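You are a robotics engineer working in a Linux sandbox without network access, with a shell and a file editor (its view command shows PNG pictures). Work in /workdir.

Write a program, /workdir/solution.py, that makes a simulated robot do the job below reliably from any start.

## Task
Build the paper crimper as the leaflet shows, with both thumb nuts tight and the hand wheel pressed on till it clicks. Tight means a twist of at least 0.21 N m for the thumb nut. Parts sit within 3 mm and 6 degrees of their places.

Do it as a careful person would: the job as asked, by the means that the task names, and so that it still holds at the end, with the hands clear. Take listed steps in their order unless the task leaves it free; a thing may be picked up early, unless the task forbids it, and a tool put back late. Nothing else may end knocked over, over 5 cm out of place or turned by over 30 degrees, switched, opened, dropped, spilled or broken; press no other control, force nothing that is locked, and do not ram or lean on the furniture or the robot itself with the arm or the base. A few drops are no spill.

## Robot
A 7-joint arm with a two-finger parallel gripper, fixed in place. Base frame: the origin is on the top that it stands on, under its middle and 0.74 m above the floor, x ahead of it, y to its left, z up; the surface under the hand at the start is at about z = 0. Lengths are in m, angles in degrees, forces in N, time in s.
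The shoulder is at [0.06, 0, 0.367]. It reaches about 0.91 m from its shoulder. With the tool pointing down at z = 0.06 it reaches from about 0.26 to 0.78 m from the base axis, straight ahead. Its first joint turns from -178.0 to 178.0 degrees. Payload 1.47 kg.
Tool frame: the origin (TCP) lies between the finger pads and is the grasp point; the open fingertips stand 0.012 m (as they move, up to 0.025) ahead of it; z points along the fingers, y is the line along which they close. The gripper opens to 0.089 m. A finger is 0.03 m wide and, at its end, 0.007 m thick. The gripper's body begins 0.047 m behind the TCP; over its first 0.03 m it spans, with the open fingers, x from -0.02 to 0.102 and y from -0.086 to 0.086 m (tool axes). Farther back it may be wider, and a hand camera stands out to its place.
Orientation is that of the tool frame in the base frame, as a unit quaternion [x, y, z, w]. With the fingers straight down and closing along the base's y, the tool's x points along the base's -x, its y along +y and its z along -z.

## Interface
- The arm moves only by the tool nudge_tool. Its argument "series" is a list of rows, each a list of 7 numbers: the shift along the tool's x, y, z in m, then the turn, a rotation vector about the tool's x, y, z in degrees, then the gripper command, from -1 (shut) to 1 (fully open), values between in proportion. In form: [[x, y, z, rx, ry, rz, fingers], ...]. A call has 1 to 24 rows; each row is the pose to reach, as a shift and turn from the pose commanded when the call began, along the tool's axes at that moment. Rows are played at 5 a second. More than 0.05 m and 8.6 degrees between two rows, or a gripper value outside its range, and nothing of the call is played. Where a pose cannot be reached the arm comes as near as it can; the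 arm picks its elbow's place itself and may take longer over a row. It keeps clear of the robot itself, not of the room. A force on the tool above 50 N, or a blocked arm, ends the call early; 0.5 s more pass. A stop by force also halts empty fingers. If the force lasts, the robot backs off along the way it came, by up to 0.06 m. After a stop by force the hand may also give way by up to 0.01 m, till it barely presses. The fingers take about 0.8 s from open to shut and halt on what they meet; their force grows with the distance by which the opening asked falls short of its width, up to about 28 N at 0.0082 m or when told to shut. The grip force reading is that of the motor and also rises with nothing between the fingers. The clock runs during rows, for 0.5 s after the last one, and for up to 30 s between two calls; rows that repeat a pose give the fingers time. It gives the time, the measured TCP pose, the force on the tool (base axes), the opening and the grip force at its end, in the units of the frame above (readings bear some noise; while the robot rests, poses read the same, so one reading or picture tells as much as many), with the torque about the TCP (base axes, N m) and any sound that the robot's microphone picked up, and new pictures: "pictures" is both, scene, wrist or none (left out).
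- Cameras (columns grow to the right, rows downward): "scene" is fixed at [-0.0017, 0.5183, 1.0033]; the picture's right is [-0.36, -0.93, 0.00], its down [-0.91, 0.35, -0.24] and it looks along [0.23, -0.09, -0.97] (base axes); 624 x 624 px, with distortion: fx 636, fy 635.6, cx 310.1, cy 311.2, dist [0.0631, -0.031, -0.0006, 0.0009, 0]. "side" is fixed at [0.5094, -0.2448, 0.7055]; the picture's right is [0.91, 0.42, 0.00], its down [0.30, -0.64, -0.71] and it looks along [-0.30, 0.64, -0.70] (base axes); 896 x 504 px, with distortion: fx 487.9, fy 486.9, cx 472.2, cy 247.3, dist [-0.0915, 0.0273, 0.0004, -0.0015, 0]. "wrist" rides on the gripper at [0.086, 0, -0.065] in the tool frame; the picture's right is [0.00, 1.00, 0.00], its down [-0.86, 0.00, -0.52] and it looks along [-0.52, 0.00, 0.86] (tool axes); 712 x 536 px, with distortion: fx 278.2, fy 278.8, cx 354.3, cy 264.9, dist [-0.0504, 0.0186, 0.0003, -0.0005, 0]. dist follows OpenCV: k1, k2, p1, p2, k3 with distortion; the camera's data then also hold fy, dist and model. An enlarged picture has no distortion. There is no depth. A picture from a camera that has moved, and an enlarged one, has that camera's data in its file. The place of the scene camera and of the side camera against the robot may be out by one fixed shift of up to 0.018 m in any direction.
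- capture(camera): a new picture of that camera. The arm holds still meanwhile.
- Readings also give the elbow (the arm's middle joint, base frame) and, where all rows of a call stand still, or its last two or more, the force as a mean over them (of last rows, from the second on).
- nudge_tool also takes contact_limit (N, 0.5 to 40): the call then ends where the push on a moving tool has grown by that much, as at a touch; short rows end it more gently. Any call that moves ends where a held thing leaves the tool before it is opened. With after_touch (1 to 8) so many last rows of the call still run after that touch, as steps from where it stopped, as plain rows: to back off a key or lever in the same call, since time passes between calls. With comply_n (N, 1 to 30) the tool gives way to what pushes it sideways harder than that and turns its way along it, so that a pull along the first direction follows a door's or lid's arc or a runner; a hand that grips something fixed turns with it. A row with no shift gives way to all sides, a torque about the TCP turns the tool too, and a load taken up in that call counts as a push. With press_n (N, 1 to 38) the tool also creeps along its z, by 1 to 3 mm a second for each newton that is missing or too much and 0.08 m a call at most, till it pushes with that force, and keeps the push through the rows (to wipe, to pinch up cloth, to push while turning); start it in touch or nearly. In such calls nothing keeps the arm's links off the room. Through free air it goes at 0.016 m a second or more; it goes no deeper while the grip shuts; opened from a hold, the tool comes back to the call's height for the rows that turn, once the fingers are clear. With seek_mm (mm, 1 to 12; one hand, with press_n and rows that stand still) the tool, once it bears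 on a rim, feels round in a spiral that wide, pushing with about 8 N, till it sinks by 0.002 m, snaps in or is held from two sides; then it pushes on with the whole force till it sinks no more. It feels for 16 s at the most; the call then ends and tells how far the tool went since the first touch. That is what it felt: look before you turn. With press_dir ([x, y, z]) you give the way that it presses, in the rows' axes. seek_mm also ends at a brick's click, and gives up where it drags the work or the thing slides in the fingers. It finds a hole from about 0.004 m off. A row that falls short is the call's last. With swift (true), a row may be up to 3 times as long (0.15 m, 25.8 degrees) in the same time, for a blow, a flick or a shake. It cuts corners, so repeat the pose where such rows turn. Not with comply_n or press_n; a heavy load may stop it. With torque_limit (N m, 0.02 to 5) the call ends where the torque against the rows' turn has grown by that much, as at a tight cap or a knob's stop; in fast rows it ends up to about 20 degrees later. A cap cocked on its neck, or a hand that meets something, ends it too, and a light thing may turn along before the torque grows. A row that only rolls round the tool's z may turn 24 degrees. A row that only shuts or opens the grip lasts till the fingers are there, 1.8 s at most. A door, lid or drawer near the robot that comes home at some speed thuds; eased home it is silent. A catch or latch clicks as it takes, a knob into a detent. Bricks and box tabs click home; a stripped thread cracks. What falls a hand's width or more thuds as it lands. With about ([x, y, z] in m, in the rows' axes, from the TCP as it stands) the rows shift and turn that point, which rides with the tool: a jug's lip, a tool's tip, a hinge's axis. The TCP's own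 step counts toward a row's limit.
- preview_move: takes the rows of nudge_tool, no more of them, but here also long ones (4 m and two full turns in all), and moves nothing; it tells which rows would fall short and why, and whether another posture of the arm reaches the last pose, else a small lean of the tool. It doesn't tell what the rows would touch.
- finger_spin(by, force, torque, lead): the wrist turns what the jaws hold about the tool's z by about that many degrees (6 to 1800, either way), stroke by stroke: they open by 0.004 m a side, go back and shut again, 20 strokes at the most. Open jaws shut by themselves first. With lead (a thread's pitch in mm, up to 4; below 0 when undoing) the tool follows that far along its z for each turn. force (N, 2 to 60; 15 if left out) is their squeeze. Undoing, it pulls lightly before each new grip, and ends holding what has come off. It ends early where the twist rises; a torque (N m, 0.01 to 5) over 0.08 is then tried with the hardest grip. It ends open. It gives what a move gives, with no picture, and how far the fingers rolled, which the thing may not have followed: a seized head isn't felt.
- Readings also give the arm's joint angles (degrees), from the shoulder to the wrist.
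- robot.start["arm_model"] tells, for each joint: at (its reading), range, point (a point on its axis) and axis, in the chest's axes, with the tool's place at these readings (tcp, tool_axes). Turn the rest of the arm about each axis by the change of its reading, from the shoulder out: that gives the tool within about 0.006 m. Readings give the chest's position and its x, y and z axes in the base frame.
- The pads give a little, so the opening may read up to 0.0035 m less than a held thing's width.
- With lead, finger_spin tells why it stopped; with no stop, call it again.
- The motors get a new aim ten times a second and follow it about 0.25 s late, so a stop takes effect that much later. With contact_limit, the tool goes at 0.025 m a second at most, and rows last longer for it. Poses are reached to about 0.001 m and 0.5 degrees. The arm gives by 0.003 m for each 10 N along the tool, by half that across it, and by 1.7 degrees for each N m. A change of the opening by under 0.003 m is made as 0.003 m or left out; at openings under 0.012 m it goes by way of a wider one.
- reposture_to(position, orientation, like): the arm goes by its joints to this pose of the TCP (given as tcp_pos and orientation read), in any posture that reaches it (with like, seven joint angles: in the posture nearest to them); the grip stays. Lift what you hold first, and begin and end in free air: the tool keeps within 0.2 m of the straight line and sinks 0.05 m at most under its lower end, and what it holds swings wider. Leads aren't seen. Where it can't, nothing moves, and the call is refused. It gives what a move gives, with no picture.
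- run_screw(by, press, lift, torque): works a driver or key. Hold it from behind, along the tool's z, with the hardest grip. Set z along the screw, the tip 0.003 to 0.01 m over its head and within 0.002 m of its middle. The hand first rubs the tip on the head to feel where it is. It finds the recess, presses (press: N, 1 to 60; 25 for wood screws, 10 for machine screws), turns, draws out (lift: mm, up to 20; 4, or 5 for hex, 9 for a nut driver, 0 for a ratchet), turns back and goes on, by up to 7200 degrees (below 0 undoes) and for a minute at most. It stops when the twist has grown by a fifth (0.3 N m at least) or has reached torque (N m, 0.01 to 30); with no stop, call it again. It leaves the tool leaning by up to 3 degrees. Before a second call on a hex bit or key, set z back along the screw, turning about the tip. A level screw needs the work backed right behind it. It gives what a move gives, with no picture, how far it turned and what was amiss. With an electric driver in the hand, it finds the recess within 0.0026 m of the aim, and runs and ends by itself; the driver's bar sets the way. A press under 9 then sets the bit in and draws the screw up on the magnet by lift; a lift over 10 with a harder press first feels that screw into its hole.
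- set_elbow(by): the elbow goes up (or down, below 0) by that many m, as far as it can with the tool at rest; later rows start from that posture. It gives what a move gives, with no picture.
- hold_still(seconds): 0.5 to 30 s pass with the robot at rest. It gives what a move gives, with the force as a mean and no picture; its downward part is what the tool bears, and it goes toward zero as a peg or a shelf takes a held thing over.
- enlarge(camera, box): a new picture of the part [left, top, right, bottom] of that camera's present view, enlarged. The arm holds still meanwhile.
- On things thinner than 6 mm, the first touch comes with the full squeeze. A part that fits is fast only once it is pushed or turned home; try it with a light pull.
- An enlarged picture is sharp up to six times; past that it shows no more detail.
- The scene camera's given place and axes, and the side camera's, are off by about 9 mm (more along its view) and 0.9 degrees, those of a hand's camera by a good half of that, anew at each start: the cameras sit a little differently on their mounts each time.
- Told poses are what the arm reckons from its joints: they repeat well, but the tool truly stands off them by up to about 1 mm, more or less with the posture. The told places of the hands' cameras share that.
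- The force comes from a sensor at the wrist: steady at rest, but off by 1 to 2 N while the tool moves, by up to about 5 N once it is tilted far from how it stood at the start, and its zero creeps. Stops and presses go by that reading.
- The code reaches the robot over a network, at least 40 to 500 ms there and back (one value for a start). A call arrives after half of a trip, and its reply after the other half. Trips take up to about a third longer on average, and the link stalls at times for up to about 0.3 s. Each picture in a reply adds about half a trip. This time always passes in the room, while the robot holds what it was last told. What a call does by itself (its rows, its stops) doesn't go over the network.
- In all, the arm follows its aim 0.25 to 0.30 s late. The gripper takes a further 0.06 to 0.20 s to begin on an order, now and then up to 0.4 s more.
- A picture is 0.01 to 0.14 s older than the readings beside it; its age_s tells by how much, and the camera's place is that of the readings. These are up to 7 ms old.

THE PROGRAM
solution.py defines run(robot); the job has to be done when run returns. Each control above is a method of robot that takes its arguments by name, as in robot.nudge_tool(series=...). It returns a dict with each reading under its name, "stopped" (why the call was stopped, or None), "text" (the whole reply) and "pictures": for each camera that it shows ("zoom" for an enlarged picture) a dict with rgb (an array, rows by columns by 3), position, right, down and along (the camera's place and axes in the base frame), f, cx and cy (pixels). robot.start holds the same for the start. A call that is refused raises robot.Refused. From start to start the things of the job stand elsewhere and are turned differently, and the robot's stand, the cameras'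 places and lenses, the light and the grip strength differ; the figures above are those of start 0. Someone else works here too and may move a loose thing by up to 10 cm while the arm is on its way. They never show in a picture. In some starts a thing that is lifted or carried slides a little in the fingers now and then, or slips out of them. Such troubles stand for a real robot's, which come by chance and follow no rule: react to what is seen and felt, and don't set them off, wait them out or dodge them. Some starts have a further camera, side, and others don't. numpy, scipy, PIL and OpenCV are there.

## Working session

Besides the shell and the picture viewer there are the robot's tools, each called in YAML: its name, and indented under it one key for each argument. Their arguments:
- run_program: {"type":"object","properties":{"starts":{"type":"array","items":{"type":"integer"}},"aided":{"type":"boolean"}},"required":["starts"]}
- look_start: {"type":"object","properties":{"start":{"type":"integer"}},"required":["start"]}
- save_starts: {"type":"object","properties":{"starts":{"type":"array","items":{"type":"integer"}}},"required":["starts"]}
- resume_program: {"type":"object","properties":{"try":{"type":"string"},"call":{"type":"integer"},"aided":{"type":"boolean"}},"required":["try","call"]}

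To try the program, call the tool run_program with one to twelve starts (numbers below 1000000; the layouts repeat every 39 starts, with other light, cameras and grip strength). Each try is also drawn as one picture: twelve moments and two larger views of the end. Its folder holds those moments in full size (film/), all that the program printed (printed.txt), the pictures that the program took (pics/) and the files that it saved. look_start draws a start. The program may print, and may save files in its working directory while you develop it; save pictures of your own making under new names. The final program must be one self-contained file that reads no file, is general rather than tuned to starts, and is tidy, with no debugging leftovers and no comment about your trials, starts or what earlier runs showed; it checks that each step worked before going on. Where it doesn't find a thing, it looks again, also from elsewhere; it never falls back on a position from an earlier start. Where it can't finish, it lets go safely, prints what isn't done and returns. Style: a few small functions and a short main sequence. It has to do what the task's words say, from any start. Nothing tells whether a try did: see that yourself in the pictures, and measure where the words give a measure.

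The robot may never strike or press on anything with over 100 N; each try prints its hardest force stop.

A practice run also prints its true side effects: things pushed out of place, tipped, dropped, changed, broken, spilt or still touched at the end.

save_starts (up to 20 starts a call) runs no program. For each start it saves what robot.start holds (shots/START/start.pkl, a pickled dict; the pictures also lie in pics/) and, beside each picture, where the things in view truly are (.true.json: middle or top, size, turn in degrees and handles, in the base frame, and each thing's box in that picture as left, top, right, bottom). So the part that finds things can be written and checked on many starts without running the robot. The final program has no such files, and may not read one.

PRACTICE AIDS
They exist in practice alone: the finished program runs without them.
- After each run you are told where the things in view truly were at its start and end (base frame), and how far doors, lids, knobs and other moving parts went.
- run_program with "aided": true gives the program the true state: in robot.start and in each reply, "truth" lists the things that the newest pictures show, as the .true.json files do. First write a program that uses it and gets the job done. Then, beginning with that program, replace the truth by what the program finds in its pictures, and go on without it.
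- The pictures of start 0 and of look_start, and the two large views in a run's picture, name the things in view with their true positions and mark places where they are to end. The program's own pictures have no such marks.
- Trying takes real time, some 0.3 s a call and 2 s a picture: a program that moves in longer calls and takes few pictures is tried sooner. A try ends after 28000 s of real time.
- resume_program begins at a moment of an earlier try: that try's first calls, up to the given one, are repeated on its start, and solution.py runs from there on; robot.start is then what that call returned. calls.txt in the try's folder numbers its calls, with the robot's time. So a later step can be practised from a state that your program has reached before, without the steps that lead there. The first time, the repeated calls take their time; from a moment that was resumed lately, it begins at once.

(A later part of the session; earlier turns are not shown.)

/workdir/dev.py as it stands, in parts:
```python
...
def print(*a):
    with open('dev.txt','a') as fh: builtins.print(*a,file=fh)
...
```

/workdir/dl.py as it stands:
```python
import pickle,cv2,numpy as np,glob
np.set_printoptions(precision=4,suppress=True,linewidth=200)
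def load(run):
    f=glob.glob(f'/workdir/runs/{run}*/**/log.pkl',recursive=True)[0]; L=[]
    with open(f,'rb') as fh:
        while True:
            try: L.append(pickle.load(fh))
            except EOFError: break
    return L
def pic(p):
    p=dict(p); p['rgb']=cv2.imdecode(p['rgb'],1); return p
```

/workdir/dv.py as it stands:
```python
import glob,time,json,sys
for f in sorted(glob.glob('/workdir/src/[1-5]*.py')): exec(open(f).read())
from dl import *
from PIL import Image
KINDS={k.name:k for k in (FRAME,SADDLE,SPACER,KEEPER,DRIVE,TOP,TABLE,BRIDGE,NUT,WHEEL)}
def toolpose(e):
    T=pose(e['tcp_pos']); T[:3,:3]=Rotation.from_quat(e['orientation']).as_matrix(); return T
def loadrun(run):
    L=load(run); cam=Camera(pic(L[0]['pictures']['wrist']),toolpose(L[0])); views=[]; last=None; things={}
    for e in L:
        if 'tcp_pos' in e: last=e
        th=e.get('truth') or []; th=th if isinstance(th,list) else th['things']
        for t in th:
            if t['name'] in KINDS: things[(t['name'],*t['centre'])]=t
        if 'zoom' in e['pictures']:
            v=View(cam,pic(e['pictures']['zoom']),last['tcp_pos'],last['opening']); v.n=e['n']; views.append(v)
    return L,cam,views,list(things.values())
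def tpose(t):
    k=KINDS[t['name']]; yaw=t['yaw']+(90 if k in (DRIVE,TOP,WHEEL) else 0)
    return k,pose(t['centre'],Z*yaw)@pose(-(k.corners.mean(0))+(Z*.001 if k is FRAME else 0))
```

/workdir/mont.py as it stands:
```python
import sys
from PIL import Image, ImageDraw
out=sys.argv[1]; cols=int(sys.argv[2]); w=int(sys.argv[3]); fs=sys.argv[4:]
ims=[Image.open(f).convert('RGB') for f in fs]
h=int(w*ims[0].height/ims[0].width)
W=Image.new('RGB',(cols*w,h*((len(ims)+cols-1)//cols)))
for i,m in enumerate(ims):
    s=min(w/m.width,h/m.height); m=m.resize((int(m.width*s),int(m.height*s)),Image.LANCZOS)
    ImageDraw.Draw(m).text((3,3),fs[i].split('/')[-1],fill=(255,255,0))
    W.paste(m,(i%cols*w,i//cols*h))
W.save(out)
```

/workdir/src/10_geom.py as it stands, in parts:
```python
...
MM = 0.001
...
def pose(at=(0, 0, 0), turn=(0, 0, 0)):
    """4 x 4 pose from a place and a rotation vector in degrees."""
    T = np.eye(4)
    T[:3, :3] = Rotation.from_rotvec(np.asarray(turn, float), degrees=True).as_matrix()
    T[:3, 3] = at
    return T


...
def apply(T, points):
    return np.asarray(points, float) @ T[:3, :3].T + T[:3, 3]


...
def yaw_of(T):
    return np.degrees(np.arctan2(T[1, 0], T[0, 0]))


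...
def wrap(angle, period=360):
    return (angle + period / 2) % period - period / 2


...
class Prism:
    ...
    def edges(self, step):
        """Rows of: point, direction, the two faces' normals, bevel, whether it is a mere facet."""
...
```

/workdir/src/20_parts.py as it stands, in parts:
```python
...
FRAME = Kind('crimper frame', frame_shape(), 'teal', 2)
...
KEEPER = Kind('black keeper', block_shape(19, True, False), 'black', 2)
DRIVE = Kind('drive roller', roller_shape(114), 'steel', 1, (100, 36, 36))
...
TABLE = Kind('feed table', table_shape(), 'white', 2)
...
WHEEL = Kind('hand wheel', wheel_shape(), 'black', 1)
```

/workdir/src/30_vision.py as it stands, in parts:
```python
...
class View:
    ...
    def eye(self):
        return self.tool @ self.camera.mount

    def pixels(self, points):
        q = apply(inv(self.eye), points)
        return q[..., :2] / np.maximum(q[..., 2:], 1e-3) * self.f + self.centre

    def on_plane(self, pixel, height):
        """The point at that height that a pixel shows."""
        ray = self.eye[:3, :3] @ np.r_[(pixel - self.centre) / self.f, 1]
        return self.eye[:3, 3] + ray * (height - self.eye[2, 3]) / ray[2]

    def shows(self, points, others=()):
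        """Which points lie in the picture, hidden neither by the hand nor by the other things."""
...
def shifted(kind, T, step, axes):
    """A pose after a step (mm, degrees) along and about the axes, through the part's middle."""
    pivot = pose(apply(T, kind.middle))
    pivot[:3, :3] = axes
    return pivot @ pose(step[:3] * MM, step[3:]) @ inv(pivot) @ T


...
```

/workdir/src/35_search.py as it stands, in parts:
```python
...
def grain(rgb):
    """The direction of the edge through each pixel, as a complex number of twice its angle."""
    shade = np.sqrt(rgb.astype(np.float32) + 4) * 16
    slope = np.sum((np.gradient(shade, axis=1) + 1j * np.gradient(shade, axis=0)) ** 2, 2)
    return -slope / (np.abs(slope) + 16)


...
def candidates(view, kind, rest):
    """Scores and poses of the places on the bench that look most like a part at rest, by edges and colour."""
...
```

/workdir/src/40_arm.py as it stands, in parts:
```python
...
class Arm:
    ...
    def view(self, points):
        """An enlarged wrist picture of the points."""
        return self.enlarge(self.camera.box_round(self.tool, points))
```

```bash
cd /workdir && python3 - <<'E'
exec(open('/workdir/dv.py').read())
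L=load('016_start47')
for e in L[-5:]:
    if 'joint angles' in e: print(e['n'],e['clock'],e['tcp_pos'],e['opening'],len(e['args']['series']),e['stopped'])
print(L[-1]['text'])
E
grep -n "roller\|STOP\|NOTE" runs/016_start78/dev.txt | tail -34 | cut -c1-130; grep "roller\|NOTE" runs/016_start40/dev.txt | tail -22 | cut -c1-130
```

```text
166 287.4 [0.5556, 0.1661, 0.0347] 0.0335 16 None
168 289.6 [0.5555, 0.1661, 0.0347] 0.0187 4 None
169 291.0 [0.5549, 0.1659, 0.0948] 0.0187 4 None
170 292.2 [0.5545, 0.1662, 0.1919] 0.0 6 stopped in row 4: the held thing left the tool; the commanded pose is now the measured one
clock: 292.2
tcp_pos: [0.5545, 0.1662, 0.1919]
orientation: [0.926, -0.378, -0.001, 0.001]
contact_force: [-1.1, -0.4, -0.2]
ft_torque: [0.05, -0.16, 0.02]
opening: 0.0
grip_force: 22.8
joint angles: [19.7, 19.8, -1.3, 114.9, 0.6, 45.5, 62.6]
elbow: [0.1999, 0.0489, 0.625]
joints allow a turn about the tool's z of: [120.0, -270.0]
chest position: [-0.0001, -0.0001, 0.3671]
chest axes: [[1.0, 0.0, 0.0], [0.0, 1.0, 0.0], [0.0, 0.0, 1.0]]
stopped in row 4: the held thing left the tool; the commanded pose is now the measured one
234:   [290] f140 roller 0.59 by [-3.  -0.   0.1 -0.  -0.   0. ] at [  63.1 -296.1   21.6] -0.6
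235:   [291] f141 roller 0.54 by [ 6.2 13.9 -0.  -0.   0.  -0.8] at [ 139.8 -295.8   21. ] -0.8
236:   [291] f142 roller 0.53 by [ 5.2 -0.2  0.   0.   0.1 -0.4] at [ 138.8 -309.9   21. ] 179.6
237:   [291] f143 roller 0.54 by [-2.7  0.1 -0.  -0.  -0.  -0.1] at [ 137.1 -295.7   20.9] -0.9
239:   [295] f144 roller 0.34 by [12.2  0.4 -0.7 -0.1 -0.   0.1] at [231.6  84.4  20.3] -90.0
240:   [295] f145 roller 0.35 by [12.2  0.4 -0.7 -0.1 -0.   0.1] at [231.6  84.4  20.3] 90.0
241:   [295] f146 roller 0.34 by [ 0.   2.3 -0.  -0.  -0.  -0. ] at [231.6  86.7  20.3] 90.0
242:   [296] f147 roller 0.46 by [ 4.9 -4.4 -0.2  0.  -0.   3.3] at [310.6 -68.7  20.8] -1.8
243:   [296] f148 roller 0.46 by [ 1.  -2.8 -0.  -0.   0.   1.4] at [306.7 -67.   21. ] 176.3
244:   [296] f149 roller 0.45 by [ 0. -0.  0. -0.  0.  0.] at [306.7 -67.   21. ] 176.3
245:   [297] f150 roller 0.57 by [-0.4 -1.4  0.  -0.  -0.  -0.5] at [339.4 -68.5  21. ] -0.6
246:   [297] f151 roller 0.46 by [ 0.4  6.8  0.2 -0.   0.   0.6] at [340.2 -60.3  21.2] -179.5
247:   [297] f152 roller 0.54 by [-1.9  0.1 -0.  -0.  -0.  -0.1] at [337.5 -68.5  21. ] -0.6
249:   [301] f153 roller 0.49 by [ 6.5 -0.5 -0.3 -0.  -0.   2.8] at [188.2  75.4  20.7] -90.0
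250:   [301] f154 roller 0.44 by [ 6.4  4.1 -0.3 -0.   0.   2.8] at [188.1  80.   20.7] 90.0
251:   [301] f155 roller 0.52 by [ 0.1  0.4  0.  -0.   0.  -0. ] at [188.3  75.8  20.7] -90.0
252:   [302] f156 roller 0.49 by [-6.1 11.7  0.3  0.   0.   2.7] at [209.   94.9  21.3] -90.1
253:   [302] f157 roller 0.45 by [-6.2 11.4  0.3 -0.1 -0.   2.6] at [208.9  94.6  21.3] 89.8
254:   [302] f158 roller 0.50 by [-0.1  0.6 -0.  -0.   0.   0. ] at [208.9  95.5  21.3] -90.0
255:   [303] f159 roller 0.42 by [ 1.  -1.5 -0.2  0.  -0.   9.2] at [214.8  23.2  20.8] 91.5
256:   [303] f160 roller 0.41 by [ 0.9 -1.4 -0.2  0.1  0.   9.4] at [214.7  23.3  20.8] -88.4
257:   [303] f161 roller 0.42 by [ 0.   1.3 -0.  -0.   0.   0. ] at [214.8  24.5  20.8] 91.5
259:   [307] f162 roller 0.35 by [ 2.8  6.7 -0.2 -0.  -0.   5.4] at [216.6  35.9  20.8] 90.5
260:   [307] f163 roller 0.34 by [ 0.7  5.9 -0.1  0.  -0.   6.3] at [214.4  35.2  20.9] -88.6
261:   [307] f164 roller 0.36 by [-0.   0.1 -0.  -0.  -0.   0. ] at [216.5  36.1  20.8] 90.5
262:   [308] f165 roller 0.47 by [-6.7  1.8  0.2 -0.   0.   4.7] at [208.8  76.6  21.2] 89.8
263:   [308] f166 roller 0.48 by [-6.7  2.3  0.2  0.   0.   4.7] at [208.8  77.1  21.2] -90.2
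264:   [308] f167 roller 0.48 by [-0.  0. -0. -0.  0.  0.] at [208.7  77.1  21.1] -90.2
265:   [309] f168 roller 0.60 by [ 8.1  3.3  0.  -0.  -0.  -0.7] at [188.   94.8  21. ] 89.4
266:   [309] f169 roller 0.62 by [ 8.1  4.1  0.1 -0.   0.  -0.8] at [188.   95.6  21.1] -90.7
267:   [309] f170 roller 0.63 by [ 0.1  0.1  0.1 -0.  -0.   0. ] at [188.1  95.7  21.1] -90.7
269:   [312] f171 roller 0.61 by [-0.6  0.1  0.1 -0.   0.   0.3] at [187.4  95.7  21.2] -90.4
270:   [312] f172 roller 0.61 by [-0.  0.  0. -0.  0.  0.] at [187.4  95.8  21.2] -90.4
271:   [314] f173 roller 0.54 by [ 1.  -0.3 -0.  -0.  -0.  -0.9] at [188.4  95.4  21.2] -91.3
   [215] f83 roller 0.48 by [ 0.9 -2.2 -0.  -0.   0.  -1.2] at [480.2 304.7  21.1] -98.1
   [216] f84 roller 0.35 by [10.1 -1.8 -0.1  0.1  0.  -7.4] at [486.8 365.3  20.9] 82.7
   [216] f85 roller 0.36 by [10.1 -1.6 -0.1  0.   0.  -7.5] at [486.8 365.4  20.9] -97.3
   [216] f86 roller 0.40 by [-0.1  0.1  0.   0.  -0.  -2.1] at [486.7 365.5  20.9] -99.4
   [217] f87 roller 0.37 by [-0.9 -9.5  0.1  0.  -0.   3.2] at [586.6 143.6  21.1] 8.4
   [217] f88 roller 0.33 by [10.9  1.   0.1  0.   0.   0. ] at [598.4 154.   21.1] -174.8
   [217] f89 roller 0.38 by [ 0.  -0.1  0.   0.  -0.   0. ] at [586.6 143.4  21.1] 8.4
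   [221] f90 roller 0.39 by [ 2.6  3.2  0.  -0.1  0.  -0.6] at [190.4 117.4  21. ] 84.6
   [221] f91 roller 0.39 by [ 2.6  1.9  0.  -0.1  0.  -0.7] at [190.4 116.1  21. ] -95.5
   [221] f92 roller 0.39 by [-0.1  0.1  0.  -0.   0.   0.1] at [190.2 117.4  21. ] 84.7
   [222] f93 roller 0.42 by [-1.  -2.7  0.1  0.  -0.  -3.4] at [188.5  78.2  21.1] 91.8
   [222] f94 roller 0.54 by [-0.1  7.1 -0.2  0.   0.  -1.6] at [189.4  88.   20.8] -86.4
   [222] f95 roller 0.64 by [ 3.4  0.6  0.1 -0.   0.  -2.1] at [192.8  88.6  20.9] -88.5
   [225] f96 roller 0.79 by [-1.7  6.   0.1  0.  -0.  -0.3] at [191.   94.6  20.9] -88.8
   [225] f97 roller 0.91 by [ 0.   0.8  0.1 -0.  -0.   0. ] at [191.1  95.4  21. ] -88.8
   [228] f98 roller 0.85 by [ 0.2  0.4  0.2 -0.1  0.   0. ] at [191.2  95.8  21.2] -88.8
   [228] f99 roller 0.87 by [-0.  -0.1  0.1 -0.   0.  -0. ] at [191.2  95.7  21.3] -88.8
   [230] f100 roller 0.84 by [ 0.7 -0.6 -0.2 -0.   0.   0.5] at [191.9  95.1  21.1] -88.3
   [230] f101 roller 0.83 by [-0.6  0.1  0.1 -0.   0.  -0.4] at [191.3  95.2  21.2] -88.7
   [238] f103 roller 0.78 by [-0.   0.1 -0.1  0.1 -0.8 -0.3] at [232.1 350.2 120.8] -94.3
   [245] f106 roller 0.77 by [ 1.   0.8 -0.3 -0.3 -0.   0.4] at [233.5 350.7  51.3] -94.2
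RESULT drive roller [-0.92  0.93 -0.3 ] [ 0.04 -0.28  0.37] 0.77
```

```bash
cd /workdir && grep "roller" runs/016_start78/dev.txt | awk '$8+0>0 || 1' | head -14 | cut -c1-110; python3 mont.py /tmp/m.png 3 600 runs/016_start78/fit{155,158,170,171,173}.jpg runs/016_start40/fit097.jpg
```

```text
   [195] f47 roller 0.57 by [-4.  -0.6  0.  -0.  -0.1 -0.8] at [  96.7 -296.1   21. ] -0.8
   [195] f48 roller 0.52 by [-4.  -0.2 -0.3 -0.  -0.   0.1] at [  96.7 -295.8   20.7] -179.9
   [195] f49 roller 0.57 by [-2.3  0.   0.  -0.  -0.  -0. ] at [  94.4 -296.1   21. ] -0.8
   [196] f50 roller 0.58 by [-4.2 -1.   0.2 -0.  -0.1 -0.8] at [  63.2 -296.    21.2] -0.8
   [196] f51 roller 0.56 by [-4.4 -1.   0.1 -0.  -0.  -0.9] at [  63.  -296.    21.1] 179.1
   [196] f52 roller 0.58 by [-0.1  0.1  0.  -0.  -0.  -0. ] at [  63.2 -296.    21.2] -0.8
   [197] f53 roller 0.54 by [ 6.1 13.7 -0.  -0.   0.  -0.8] at [ 138.8 -296.1   21. ] -0.8
   [197] f54 roller 0.54 by [ 5.9 13.7 -0.2 -0.  -0.1 -0.8] at [ 138.5 -296.1   20.8] 179.1
   [197] f55 roller 0.54 by [-0.  0. -0. -0. -0. -0.] at [ 138.5 -296.1   20.8] 179.1
   [201] f56 roller 0.54 by [-14.8   4.9   0.5  -0.1  -0.    4.5] at [200.8  87.   21.5] -90.5
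   [201] f57 roller 0.51 by [-14.4   6.9   0.4  -0.   -0.1   4. ] at [201.2  89.   21.4] 89.0
   [201] f58 roller 0.53 by [-0.   0.1  0.  -0.   0.   0.1] at [200.7  87.   21.5] -90.5
   [202] f59 roller 0.49 by [ 2.3 -4.2 -0.   0.   0.1  3.4] at [309.7 -68.8  21. ] -1.6
   [202] f60 roller 0.43 by [ 3.8 -4.3 -0.2 -0.  -0.   3.2] at [311.2 -68.9  20.8] 178.2
```

View /tmp/m.png

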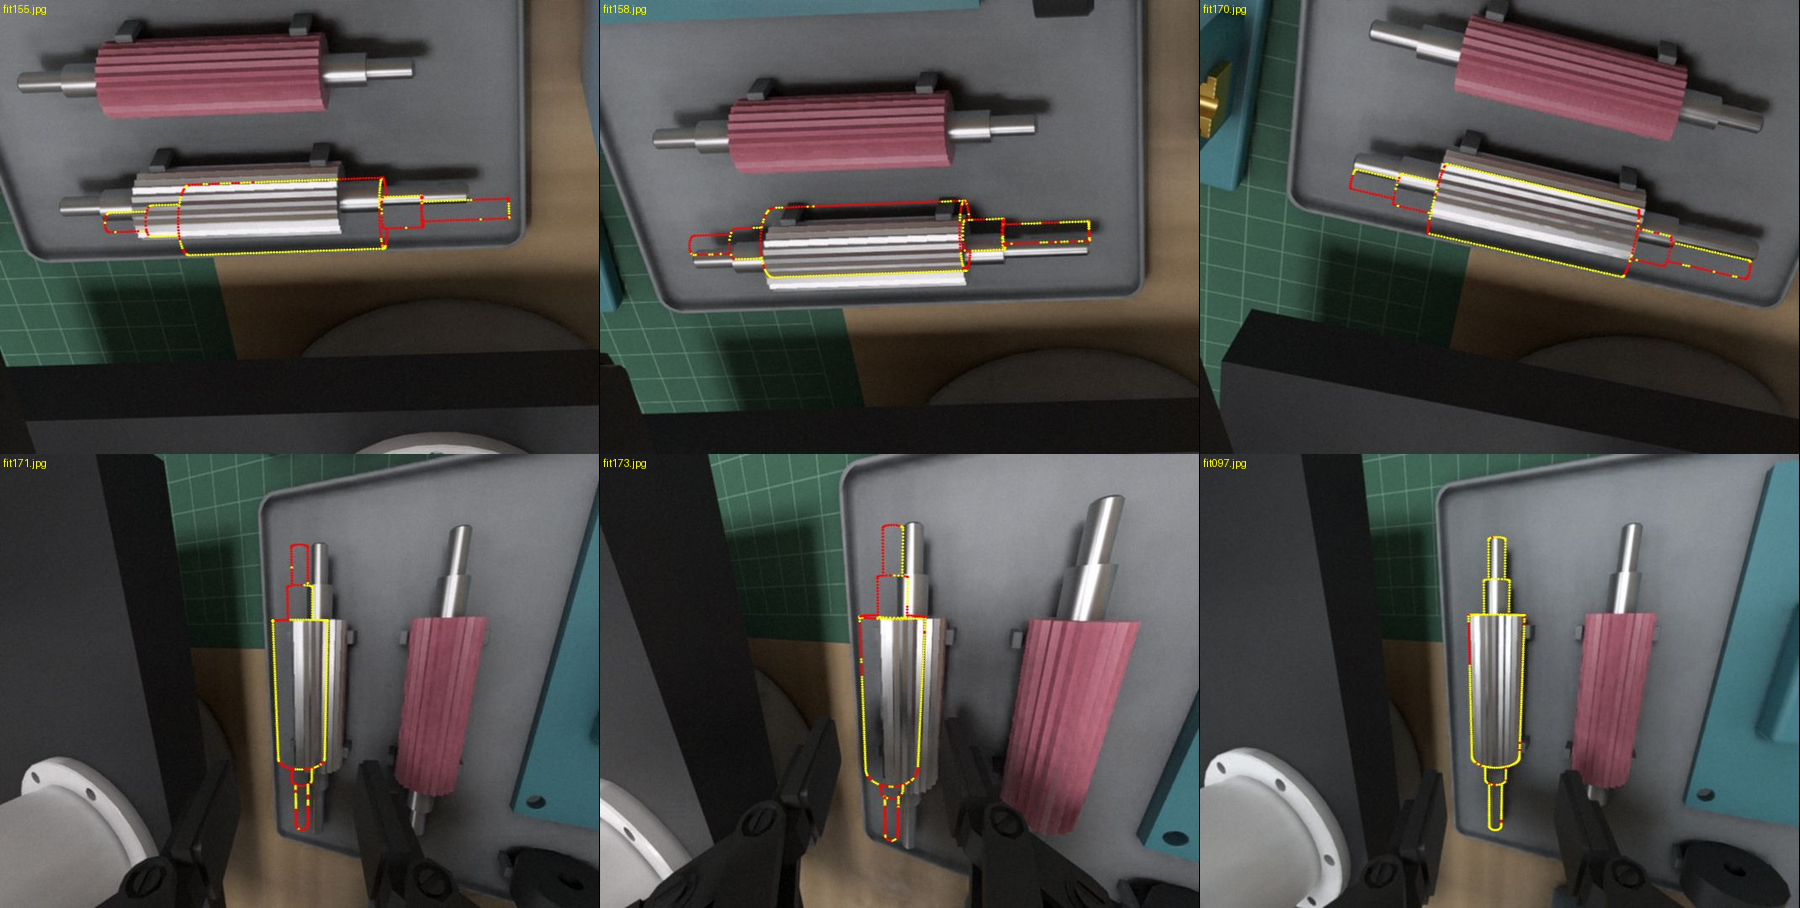

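```bash
cd /workdir && cat >> src/35_search.py <<'E'


def slide(view, kind, T):
    """Turn and shift a part on the bench till its edges run most like those in the view. Gives score and pose."""
    field, best = grain(view.rgb), (0, T)
    shifts = np.mgrid[-20:21, -20:21].reshape(2, -1).T
    middle, step = apply(T, kind.middle), np.degrees(3.5 * MM / np.linalg.norm(kind.corners - kind.middle, axis=1).max())
    for yaw in np.add.outer(range(0, 360 // len(kind.turns) if T[2, 2] > 0.9 else 360, 90), step * np.arange(-4, 5)).ravel():
        turned = shifted(kind, T, np.r_[0, 0, 0, Z * yaw], np.eye(3))
        _, uv, normals = view.edges(kind, turned)
        if len(uv) > 20:
            some = np.random.default_rng(0).permutation(len(uv))[:200]
            at = (np.rint(uv[some]).astype(int) + shifts[:, None]).clip(0, view.size - 1)
            scores = -np.real(field[at[..., 1], at[..., 0]] @ (normals[some] @ [1, -1j]) ** 2) / len(some)
            if scores.max() > best[0]:
                shift = view.on_plane(view.pixels(middle) + shifts[scores.argmax()], middle[2]) - middle
                best = scores.max(), pose(shift) @ turned
    return best[0] * view.shows(apply(best[1], kind.corners)).mean(), best[1]
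E
cat > t_det.py <<'E'
exec(open('dv.py').read())
tb=0; n=0; rec=[]
for s in map(int,sys.argv[1:]):
    L,cam,views,things=loadrun(f'014_start{s}')
    for v in views:
        v.rgb=v.rgb[:470]; v.size=np.array([v.size[0],470])
    for k in (DRIVE,WHEEL,KEEPER,TABLE,FRAME):
        ts=[tpose(t)[1] for t in things if t['name']==k.name]
        for vi,v in enumerate(sorted(views,key=lambda v:-candidates(v,k,0)[0][0])[:4]):
            for r,(sc,T) in enumerate(candidates(v,k,0)[:4]):
                t0=time.time(); e,T=slide(v,k,T); n+=1; tb+=time.time()-t0
                d=[np.linalg.norm((apply(T,k.middle)-apply(t,k.middle))[:2]) for t in ts]; j=int(np.argmin(d))
                rec.append((k.name,s,vi,r,sc,e,d[j]*1000,abs(wrap(yaw_of(T)-yaw_of(ts[j]),360/len(k.turns)))))
print(tb/n)
pickle.dump(rec,open(f'/tmp/rec{sys.argv[1]}.pkl','wb'))
E
cat > t_det2.py <<'E'
import pickle,glob,numpy as np
np.set_printoptions(suppress=True,linewidth=200)
rec=sum([pickle.load(open(f,'rb')) for f in glob.glob('/tmp/rec*.pkl')],[])
for name in dict.fromkeys(r[0] for r in rec):
    a=np.array([r[1:] for r in rec if r[0]==name]); p=a[a[:,5]<25]; g=a[a[:,5]>=25]
    print(f'{name:14s} pos',len(p),'starts',len(set(p[:,0])),'e',np.percentile(p[:,4],[0,10,50]).round(2),'d',np.percentile(p[:,5],[50,90,100]).round(),'yaw',np.sort(p[:,6]).round()[-8:],'neg e',np.percentile(g[:,4],[50,90,99,100]).round(2))
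E
rm /tmp/rec*; export OMP_NUM_THREADS=1 OPENBLAS_NUM_THREADS=1; python3 t_det.py 47 70 41 44 40 48 2>&1 | tail -4 & python3 t_det.py 49 53 73 77 54 72; wait; python3 t_det2.py
```

```text
0.2308169667919477
0.23167980462312698
drive roller   pos 51 starts 12 e [0.21 0.24 0.39] d [ 8. 17. 24.] yaw [175. 178. 178. 178. 179. 179. 180. 180.] neg e [0.27 0.36 0.45 0.48]
hand wheel     pos 33 starts 12 e [0.23 0.36 0.59] d [ 7. 13. 24.] yaw [  3.   3.   4.   5.   6.  11. 180. 180.] neg e [0.31 0.42 0.54 0.58]
black keeper   pos 57 starts 12 e [0.22 0.42 0.62] d [ 4. 10. 11.] yaw [5. 5. 5. 5. 5. 5. 5. 5.] neg e [0.26 0.38 0.57 0.62]
feed table     pos 79 starts 12 e [0.27 0.37 0.55] d [ 6. 15. 21.] yaw [ 5.  5.  6.  6.  7.  7.  7. 10.] neg e [0.27 0.36 0.41 0.42]
crimper frame  pos 40 starts 12 e [0.13 0.22 0.39] d [ 4.  9. 13.] yaw [1. 1. 1. 1. 2. 2. 2. 2.] neg e [0.12 0.19 0.23 0.24]
```

```bash
cd /workdir; ls; wc -l src/*.py; cat src/10_geom.py src/20_parts.py
```

```text
dev.py
devlog.py
dl.py
dv.py
frame0.pkl
frame1.pkl
lib.py
m2.py
m3.py
m4.py
m5.py
m_frame.py
meas.py
mont.py
mounts.pkl
ortho.py
pics
runs
shots
solution.py
src
start0
t_col.py
t_det.py
t_det2.py
t_fit.py
tab.py
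tab.txt
x1.py
x2.py
x3.py
x4.py
  157 src/10_geom.py
   91 src/20_parts.py
  171 src/30_vision.py
   84 src/35_search.py
  113 src/40_arm.py
   30 src/45_plan.py
  203 src/50_job.py
  849 total
import functools

import cv2
import numpy as np
from scipy.ndimage import gaussian_filter1d
from scipy.optimize import least_squares
from scipy.spatial.transform import Rotation

MM = 0.001
CELL = 1.5 * MM  # of the plan views in which parts are looked for
X, Y, Z = np.eye(3)


# ---------------------------------------------------------------- poses

def pose(at=(0, 0, 0), turn=(0, 0, 0)):
    """4 x 4 pose from a place and a rotation vector in degrees."""
    T = np.eye(4)
    T[:3, :3] = Rotation.from_rotvec(np.asarray(turn, float), degrees=True).as_matrix()
    T[:3, 3] = at
    return T


def inv(T):
    return np.linalg.inv(T)


def apply(T, points):
    return np.asarray(points, float) @ T[:3, :3].T + T[:3, 3]


def turn_of(T):
    return Rotation.from_matrix(T[:3, :3]).as_rotvec(degrees=True)


def yaw_of(T):
    return np.degrees(np.arctan2(T[1, 0], T[0, 0]))


def unit(v):
    return v / np.maximum(np.linalg.norm(v, axis=-1, keepdims=True), 1e-12)


def dot(a, b):
    return np.sum(a * b, axis=-1)


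def wrap(angle, period=360):
    return (angle + period / 2) % period - period / 2


# ---------------------------------------------------------------- solids

def rect(u0, u1, v0, v1):
    return np.array([[u0, v0], [u1, v0], [u1, v1], [u0, v1]], float)


def ring(radius, u=0, v=0, sides=24, start=0):
    a = np.radians(start + np.arange(sides) * 360 / sides)
    return np.c_[u + radius * np.cos(a), v + radius * np.sin(a)]


class Prism:
    """An outline (mm, anticlockwise) with holes, drawn out along z or along x.
    The edges of a faint one show only as a silhouette."""

    def __init__(self, outline, low, high, along='z', holes=(), bevel=0.0, faint=False):
        self.loops = [np.asarray(outline, float) * MM] + [h[::-1] * MM for h in holes]
        self.low, self.high = sorted((low * MM, high * MM))
        self.axes = np.array([X, Y, Z] if along == 'z' else [Y, Z, X])
        self.bevel, self.faint = bevel * MM, faint
        self.a = np.concatenate(self.loops)
        self.b = np.concatenate([np.roll(loop, -1, 0) for loop in self.loops])

    def covers(self, uv):
        u, v = uv[..., :1], uv[..., 1:2]
        a, d = self.a, self.b - self.a
        spans = (a[:, 1] > v) != (self.b[:, 1] > v)
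        crossing = a[:, 0] + (v - a[:, 1]) * d[:, 0] / np.where(d[:, 1] == 0, 1, d[:, 1])
        return np.sum(spans & (u < crossing), -1) % 2 == 1

    def holds(self, points):
        q = points @ self.axes.T
        return (q[:, 2] > self.low) & (q[:, 2] < self.high) & self.covers(q)

    def blocks(self, eye, points):
        """Which of the sight lines from the eye to the points pass through the prism."""
        e, d = self.axes @ eye, (points - eye) @ self.axes.T
        dz = np.where(np.abs(d[:, 2]) < 1e-9, 1e-9, d[:, 2])
        t = np.sort(np.c_[self.low - e[2], self.high - e[2]] / dz[:, None], 1).clip(0, 1)
        side, w = self.b - self.a, self.a - e[:2]
        det = d[:, :1] * side[:, 1] - d[:, 1:2] * side[:, 0]
        det = np.where(np.abs(det) < 1e-15, 1e-15, det)
        along = (w[:, 0] * side[:, 1] - w[:, 1] * side[:, 0]) / det
        across = (w[:, 0] * d[:, 1:2] - w[:, 1] * d[:, :1]) / det
        wall = ((across >= 0) & (across <= 1) & (along > t[:, :1]) & (along < t[:, 1:])).any(1)
        return (t[:, 1] > t[:, 0]) & (wall | self.covers(e[:2] + t[:, :1] * d[:, :2]))

    def edges(self, step):
        """Rows of: point, direction, the two faces' normals, bevel, whether it is a mere facet."""
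        rows = []

        def line(p, q, n1, n2, facet, bevel):
            count = max(1, round(np.linalg.norm(q - p) / step))
            for s in (np.arange(count) + 0.5) / count:
                rows.append(np.r_[(np.array([p + s * (q - p), unit(q - p), n1, n2]) @ self.axes).ravel(),
                                  bevel, facet or self.faint])

        for loop in self.loops:
            ahead = np.roll(loop, -1, 0)
            normals = unit(np.c_[(ahead - loop)[:, 1], (loop - ahead)[:, 0], np.zeros(len(loop))])
            for p, q, n, before in zip(loop, ahead, normals, np.roll(normals, 1, 0)):
                line(np.r_[p, self.low], np.r_[q, self.low], n, -Z, 0, self.bevel)
                line(np.r_[p, self.high], np.r_[q, self.high], n, Z, 0, self.bevel)
                facet, convex = n @ before > 0.85, np.cross(before, n)[2] > 0
                if convex or not facet:
                    line(np.r_[p, self.low], np.r_[p, self.high], before, n if convex else -n,
                         facet, self.bevel * (convex and not facet))
        return np.array(rows)


class Shape:
    """A union of prisms, with points along its edges."""

    def __init__(self, prisms, step=2.5):
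        self.prisms = prisms
        rows = []
        for prism in prisms:
            e = prism.edges(step * MM)
            p, n1, n2 = e[:, :3], e[:, 6:9] * 0.05 * MM, e[:, 9:12] * 0.05 * MM
            others = [o for o in prisms if o is not prism]
            one, two, both = (np.any([o.holds(p + d) for o in others] + [np.zeros(len(p), bool)], 0)
                              for d in (n1 - n2, n2 - n1, n1 + n2))
            e[both, 12] = 0
            rows.append(e[np.where(both, one != two, ~one & ~two)])
        e = np.concatenate(rows)
        self.points, self.dirs, self.n1, self.n2 = np.split(e[:, :12], 4, 1)
        self.bevel, self.facet = e[:, 12], e[:, 13] > 0

    def blocks(self, eye, points):
        hidden = np.zeros(len(points), bool)
        for prism in self.prisms:
            hidden[~hidden] = prism.blocks(eye, points[~hidden])
        return hidden

    def outline(self, eye):
        """The edge points that an eye sees, their directions, and which lie on the silhouette."""
        sight = unit(eye - self.points)
        front1, front2 = dot(self.n1, sight) > 0, dot(self.n2, sight) > 0
        rim = front1 != front2
        keep = np.flatnonzero(rim | (front1 & ~self.facet))
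        keep = keep[~self.blocks(eye, self.points[keep] + 0.4 * MM * sight[keep])]
        middle = (self.n1 + self.n2)[keep]
        out = unit(np.cross(self.dirs[keep], sight[keep]))
        out = np.where(rim[keep, None], out * np.sign(dot(out, middle))[:, None], unit(middle))
        inset = middle / (1 + dot(self.n1, self.n2)[keep, None])
        return self.points[keep] + self.bevel[keep, None] * (out - inset), self.dirs[keep], rim[keep]


# ---------------------------------------------------------------- the kit
# Sizes in mm. Every part has its x along the rollers and its z up, as it sits in the crimper.

def frame_shape():
    prisms = [Prism(rect(-92, 92, -75, 75), 2, 14, bevel=2)]
    upright = [[-28, 14], [28, 14], [28, 108], [12.45, 108], [12.45, 36], [-12.45, 36], [-12.45, 108], [-28, 108]]
    for end in (1, -1):
        prisms += [Prism(upright, 75 * end, 85 * end, 'x', bevel=1.1),
                   Prism(ring(4, 80 * end, -20.2 * end), 108, 129)]
        for side in (1, -1):
            prisms += [Prism(ring(9, 26 * end, 45 * side), 14, 64), Prism(ring(4, 26 * end, 45 * side), 64, 68.5)]
    return Shape(prisms)


def block_shape(height, below, above):
    """A bearing block: a web between two flanges, with a notch below, above or both."""
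    arc = ring(5.35, sides=16)[:9]

    def outline(half):
        return np.vstack([[-half, 0], *[arc[::-1]] * below, [half, 0],
                          [half, height], *[arc * [1, -1] + [0, height]] * above, [-half, height]])

    return Shape([Prism(outline(12), -5.4, 5.4, 'x', bevel=0.5)]
                 + [Prism(outline(16), 5.4 * end, 9.45 * end, 'x', bevel=0.5) for end in (1, -1)], step=1)


def roller_shape(reach):
    steps = [(5, -92, -70), (8, -70, -50), (18, -50, 50), (8, 50, 70), (5, 70, reach)]
    return Shape([Prism(ring(radius), low, high, 'x') for radius, low, high in steps], step=1.5)


def table_shape():
    plate = Prism(rect(-50, 50, -24, 24), 0, 6, holes=[ring(4.4, 26), ring(4.4, -26)], bevel=1)
    return Shape([plate] + [Prism(rect(x, x + 8, -24, 24), 6, 19.8, bevel=1) for x in (-50, 42)], step=1.5)


def bridge_shape():
    plate = Prism(rect(-91, 91, -30, 30), 0, 8, holes=[ring(4.93, 80, -20.2), ring(4.93, -80, 20.2)])
    return Shape([plate, Prism(rect(-34.5, 34.5, -7, 7), 8, 28, bevel=2)], step=1.5)


def nut_shape():
    return Shape([Prism(ring(14, sides=12), 5, 15, holes=[ring(4.35)]),
                  Prism(ring(8), 0, 5, holes=[ring(4.35)])], step=1)


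def wheel_shape():
    return Shape([Prism(ring(24.8), -13, 9, 'x', holes=[ring(5.55)]), Prism(ring(21), 5, 11.8, 'x', faint=True),
                  Prism(ring(14), 11, 12.2, 'x')], step=1)


def hand_shape(opening):
    """The fingers and the palm, in the tool's axes."""
    gap, tip = opening / 2 / MM, fingertip(opening) / MM
    prisms = [Prism(rect(-21, 21, -60, 60), -90, -46)]
    for inner, outer, low, high in ((gap, gap + 8, tip - 14, tip), (gap, gap + 12, tip - 38, tip - 14),
                                    (gap + 3, gap + 40, -46, tip - 38)):
        prisms += [Prism(rect(-16.5, 16.5, *sorted((inner * side, outer * side))), low, high) for side in (1, -1)]
    return Shape(prisms, step=12)


def fingertip(opening):
    """How far the fingertips stand ahead of the TCP."""
    return np.sqrt(54.7 ** 2 - (opening / 2 / MM - 9.4) ** 2) * MM - 30 * MM


class Kind:
    """A sort of part. It looks the same after each of its turns; its body is the box (mm) that bears its colour."""

    def __init__(self, name, shape, colour, turns, body=None):
        self.name, self.shape, self.colour = name, shape, colour
        low, high = shape.points.min(0), shape.points.max(0)
        self.middle = np.array([0, 0, (low[2] + high[2]) / 2])
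        self.body = high - low if body is None else np.array(body) * MM
        self.corners = np.array(np.meshgrid(*zip(low, high))).reshape(3, -1).T
        self.turns = [pose(turn=Z * yaw) for yaw in range(0, 360, 360 // turns)]
        self.rests = [pose(Z * (3 * MM - low[2]))]


FRAME = Kind('crimper frame', frame_shape(), 'teal', 2)
SADDLE = Kind('brass saddle', block_shape(16, False, True), 'brass', 2)
SPACER = Kind('white spacer', block_shape(36.4, True, True), 'white', 2)
KEEPER = Kind('black keeper', block_shape(19, True, False), 'black', 2)
DRIVE = Kind('drive roller', roller_shape(114), 'steel', 1, (100, 36, 36))
TOP = Kind('top roller', roller_shape(92), 'pink', 2, (100, 36, 36))
TABLE = Kind('feed table', table_shape(), 'white', 2)
BRIDGE = Kind('crimper bridge', bridge_shape(), 'teal', 2)
NUT = Kind('thumb nut', nut_shape(), 'brass', 12)
WHEEL = Kind('hand wheel', wheel_shape(), 'black', 1)
```

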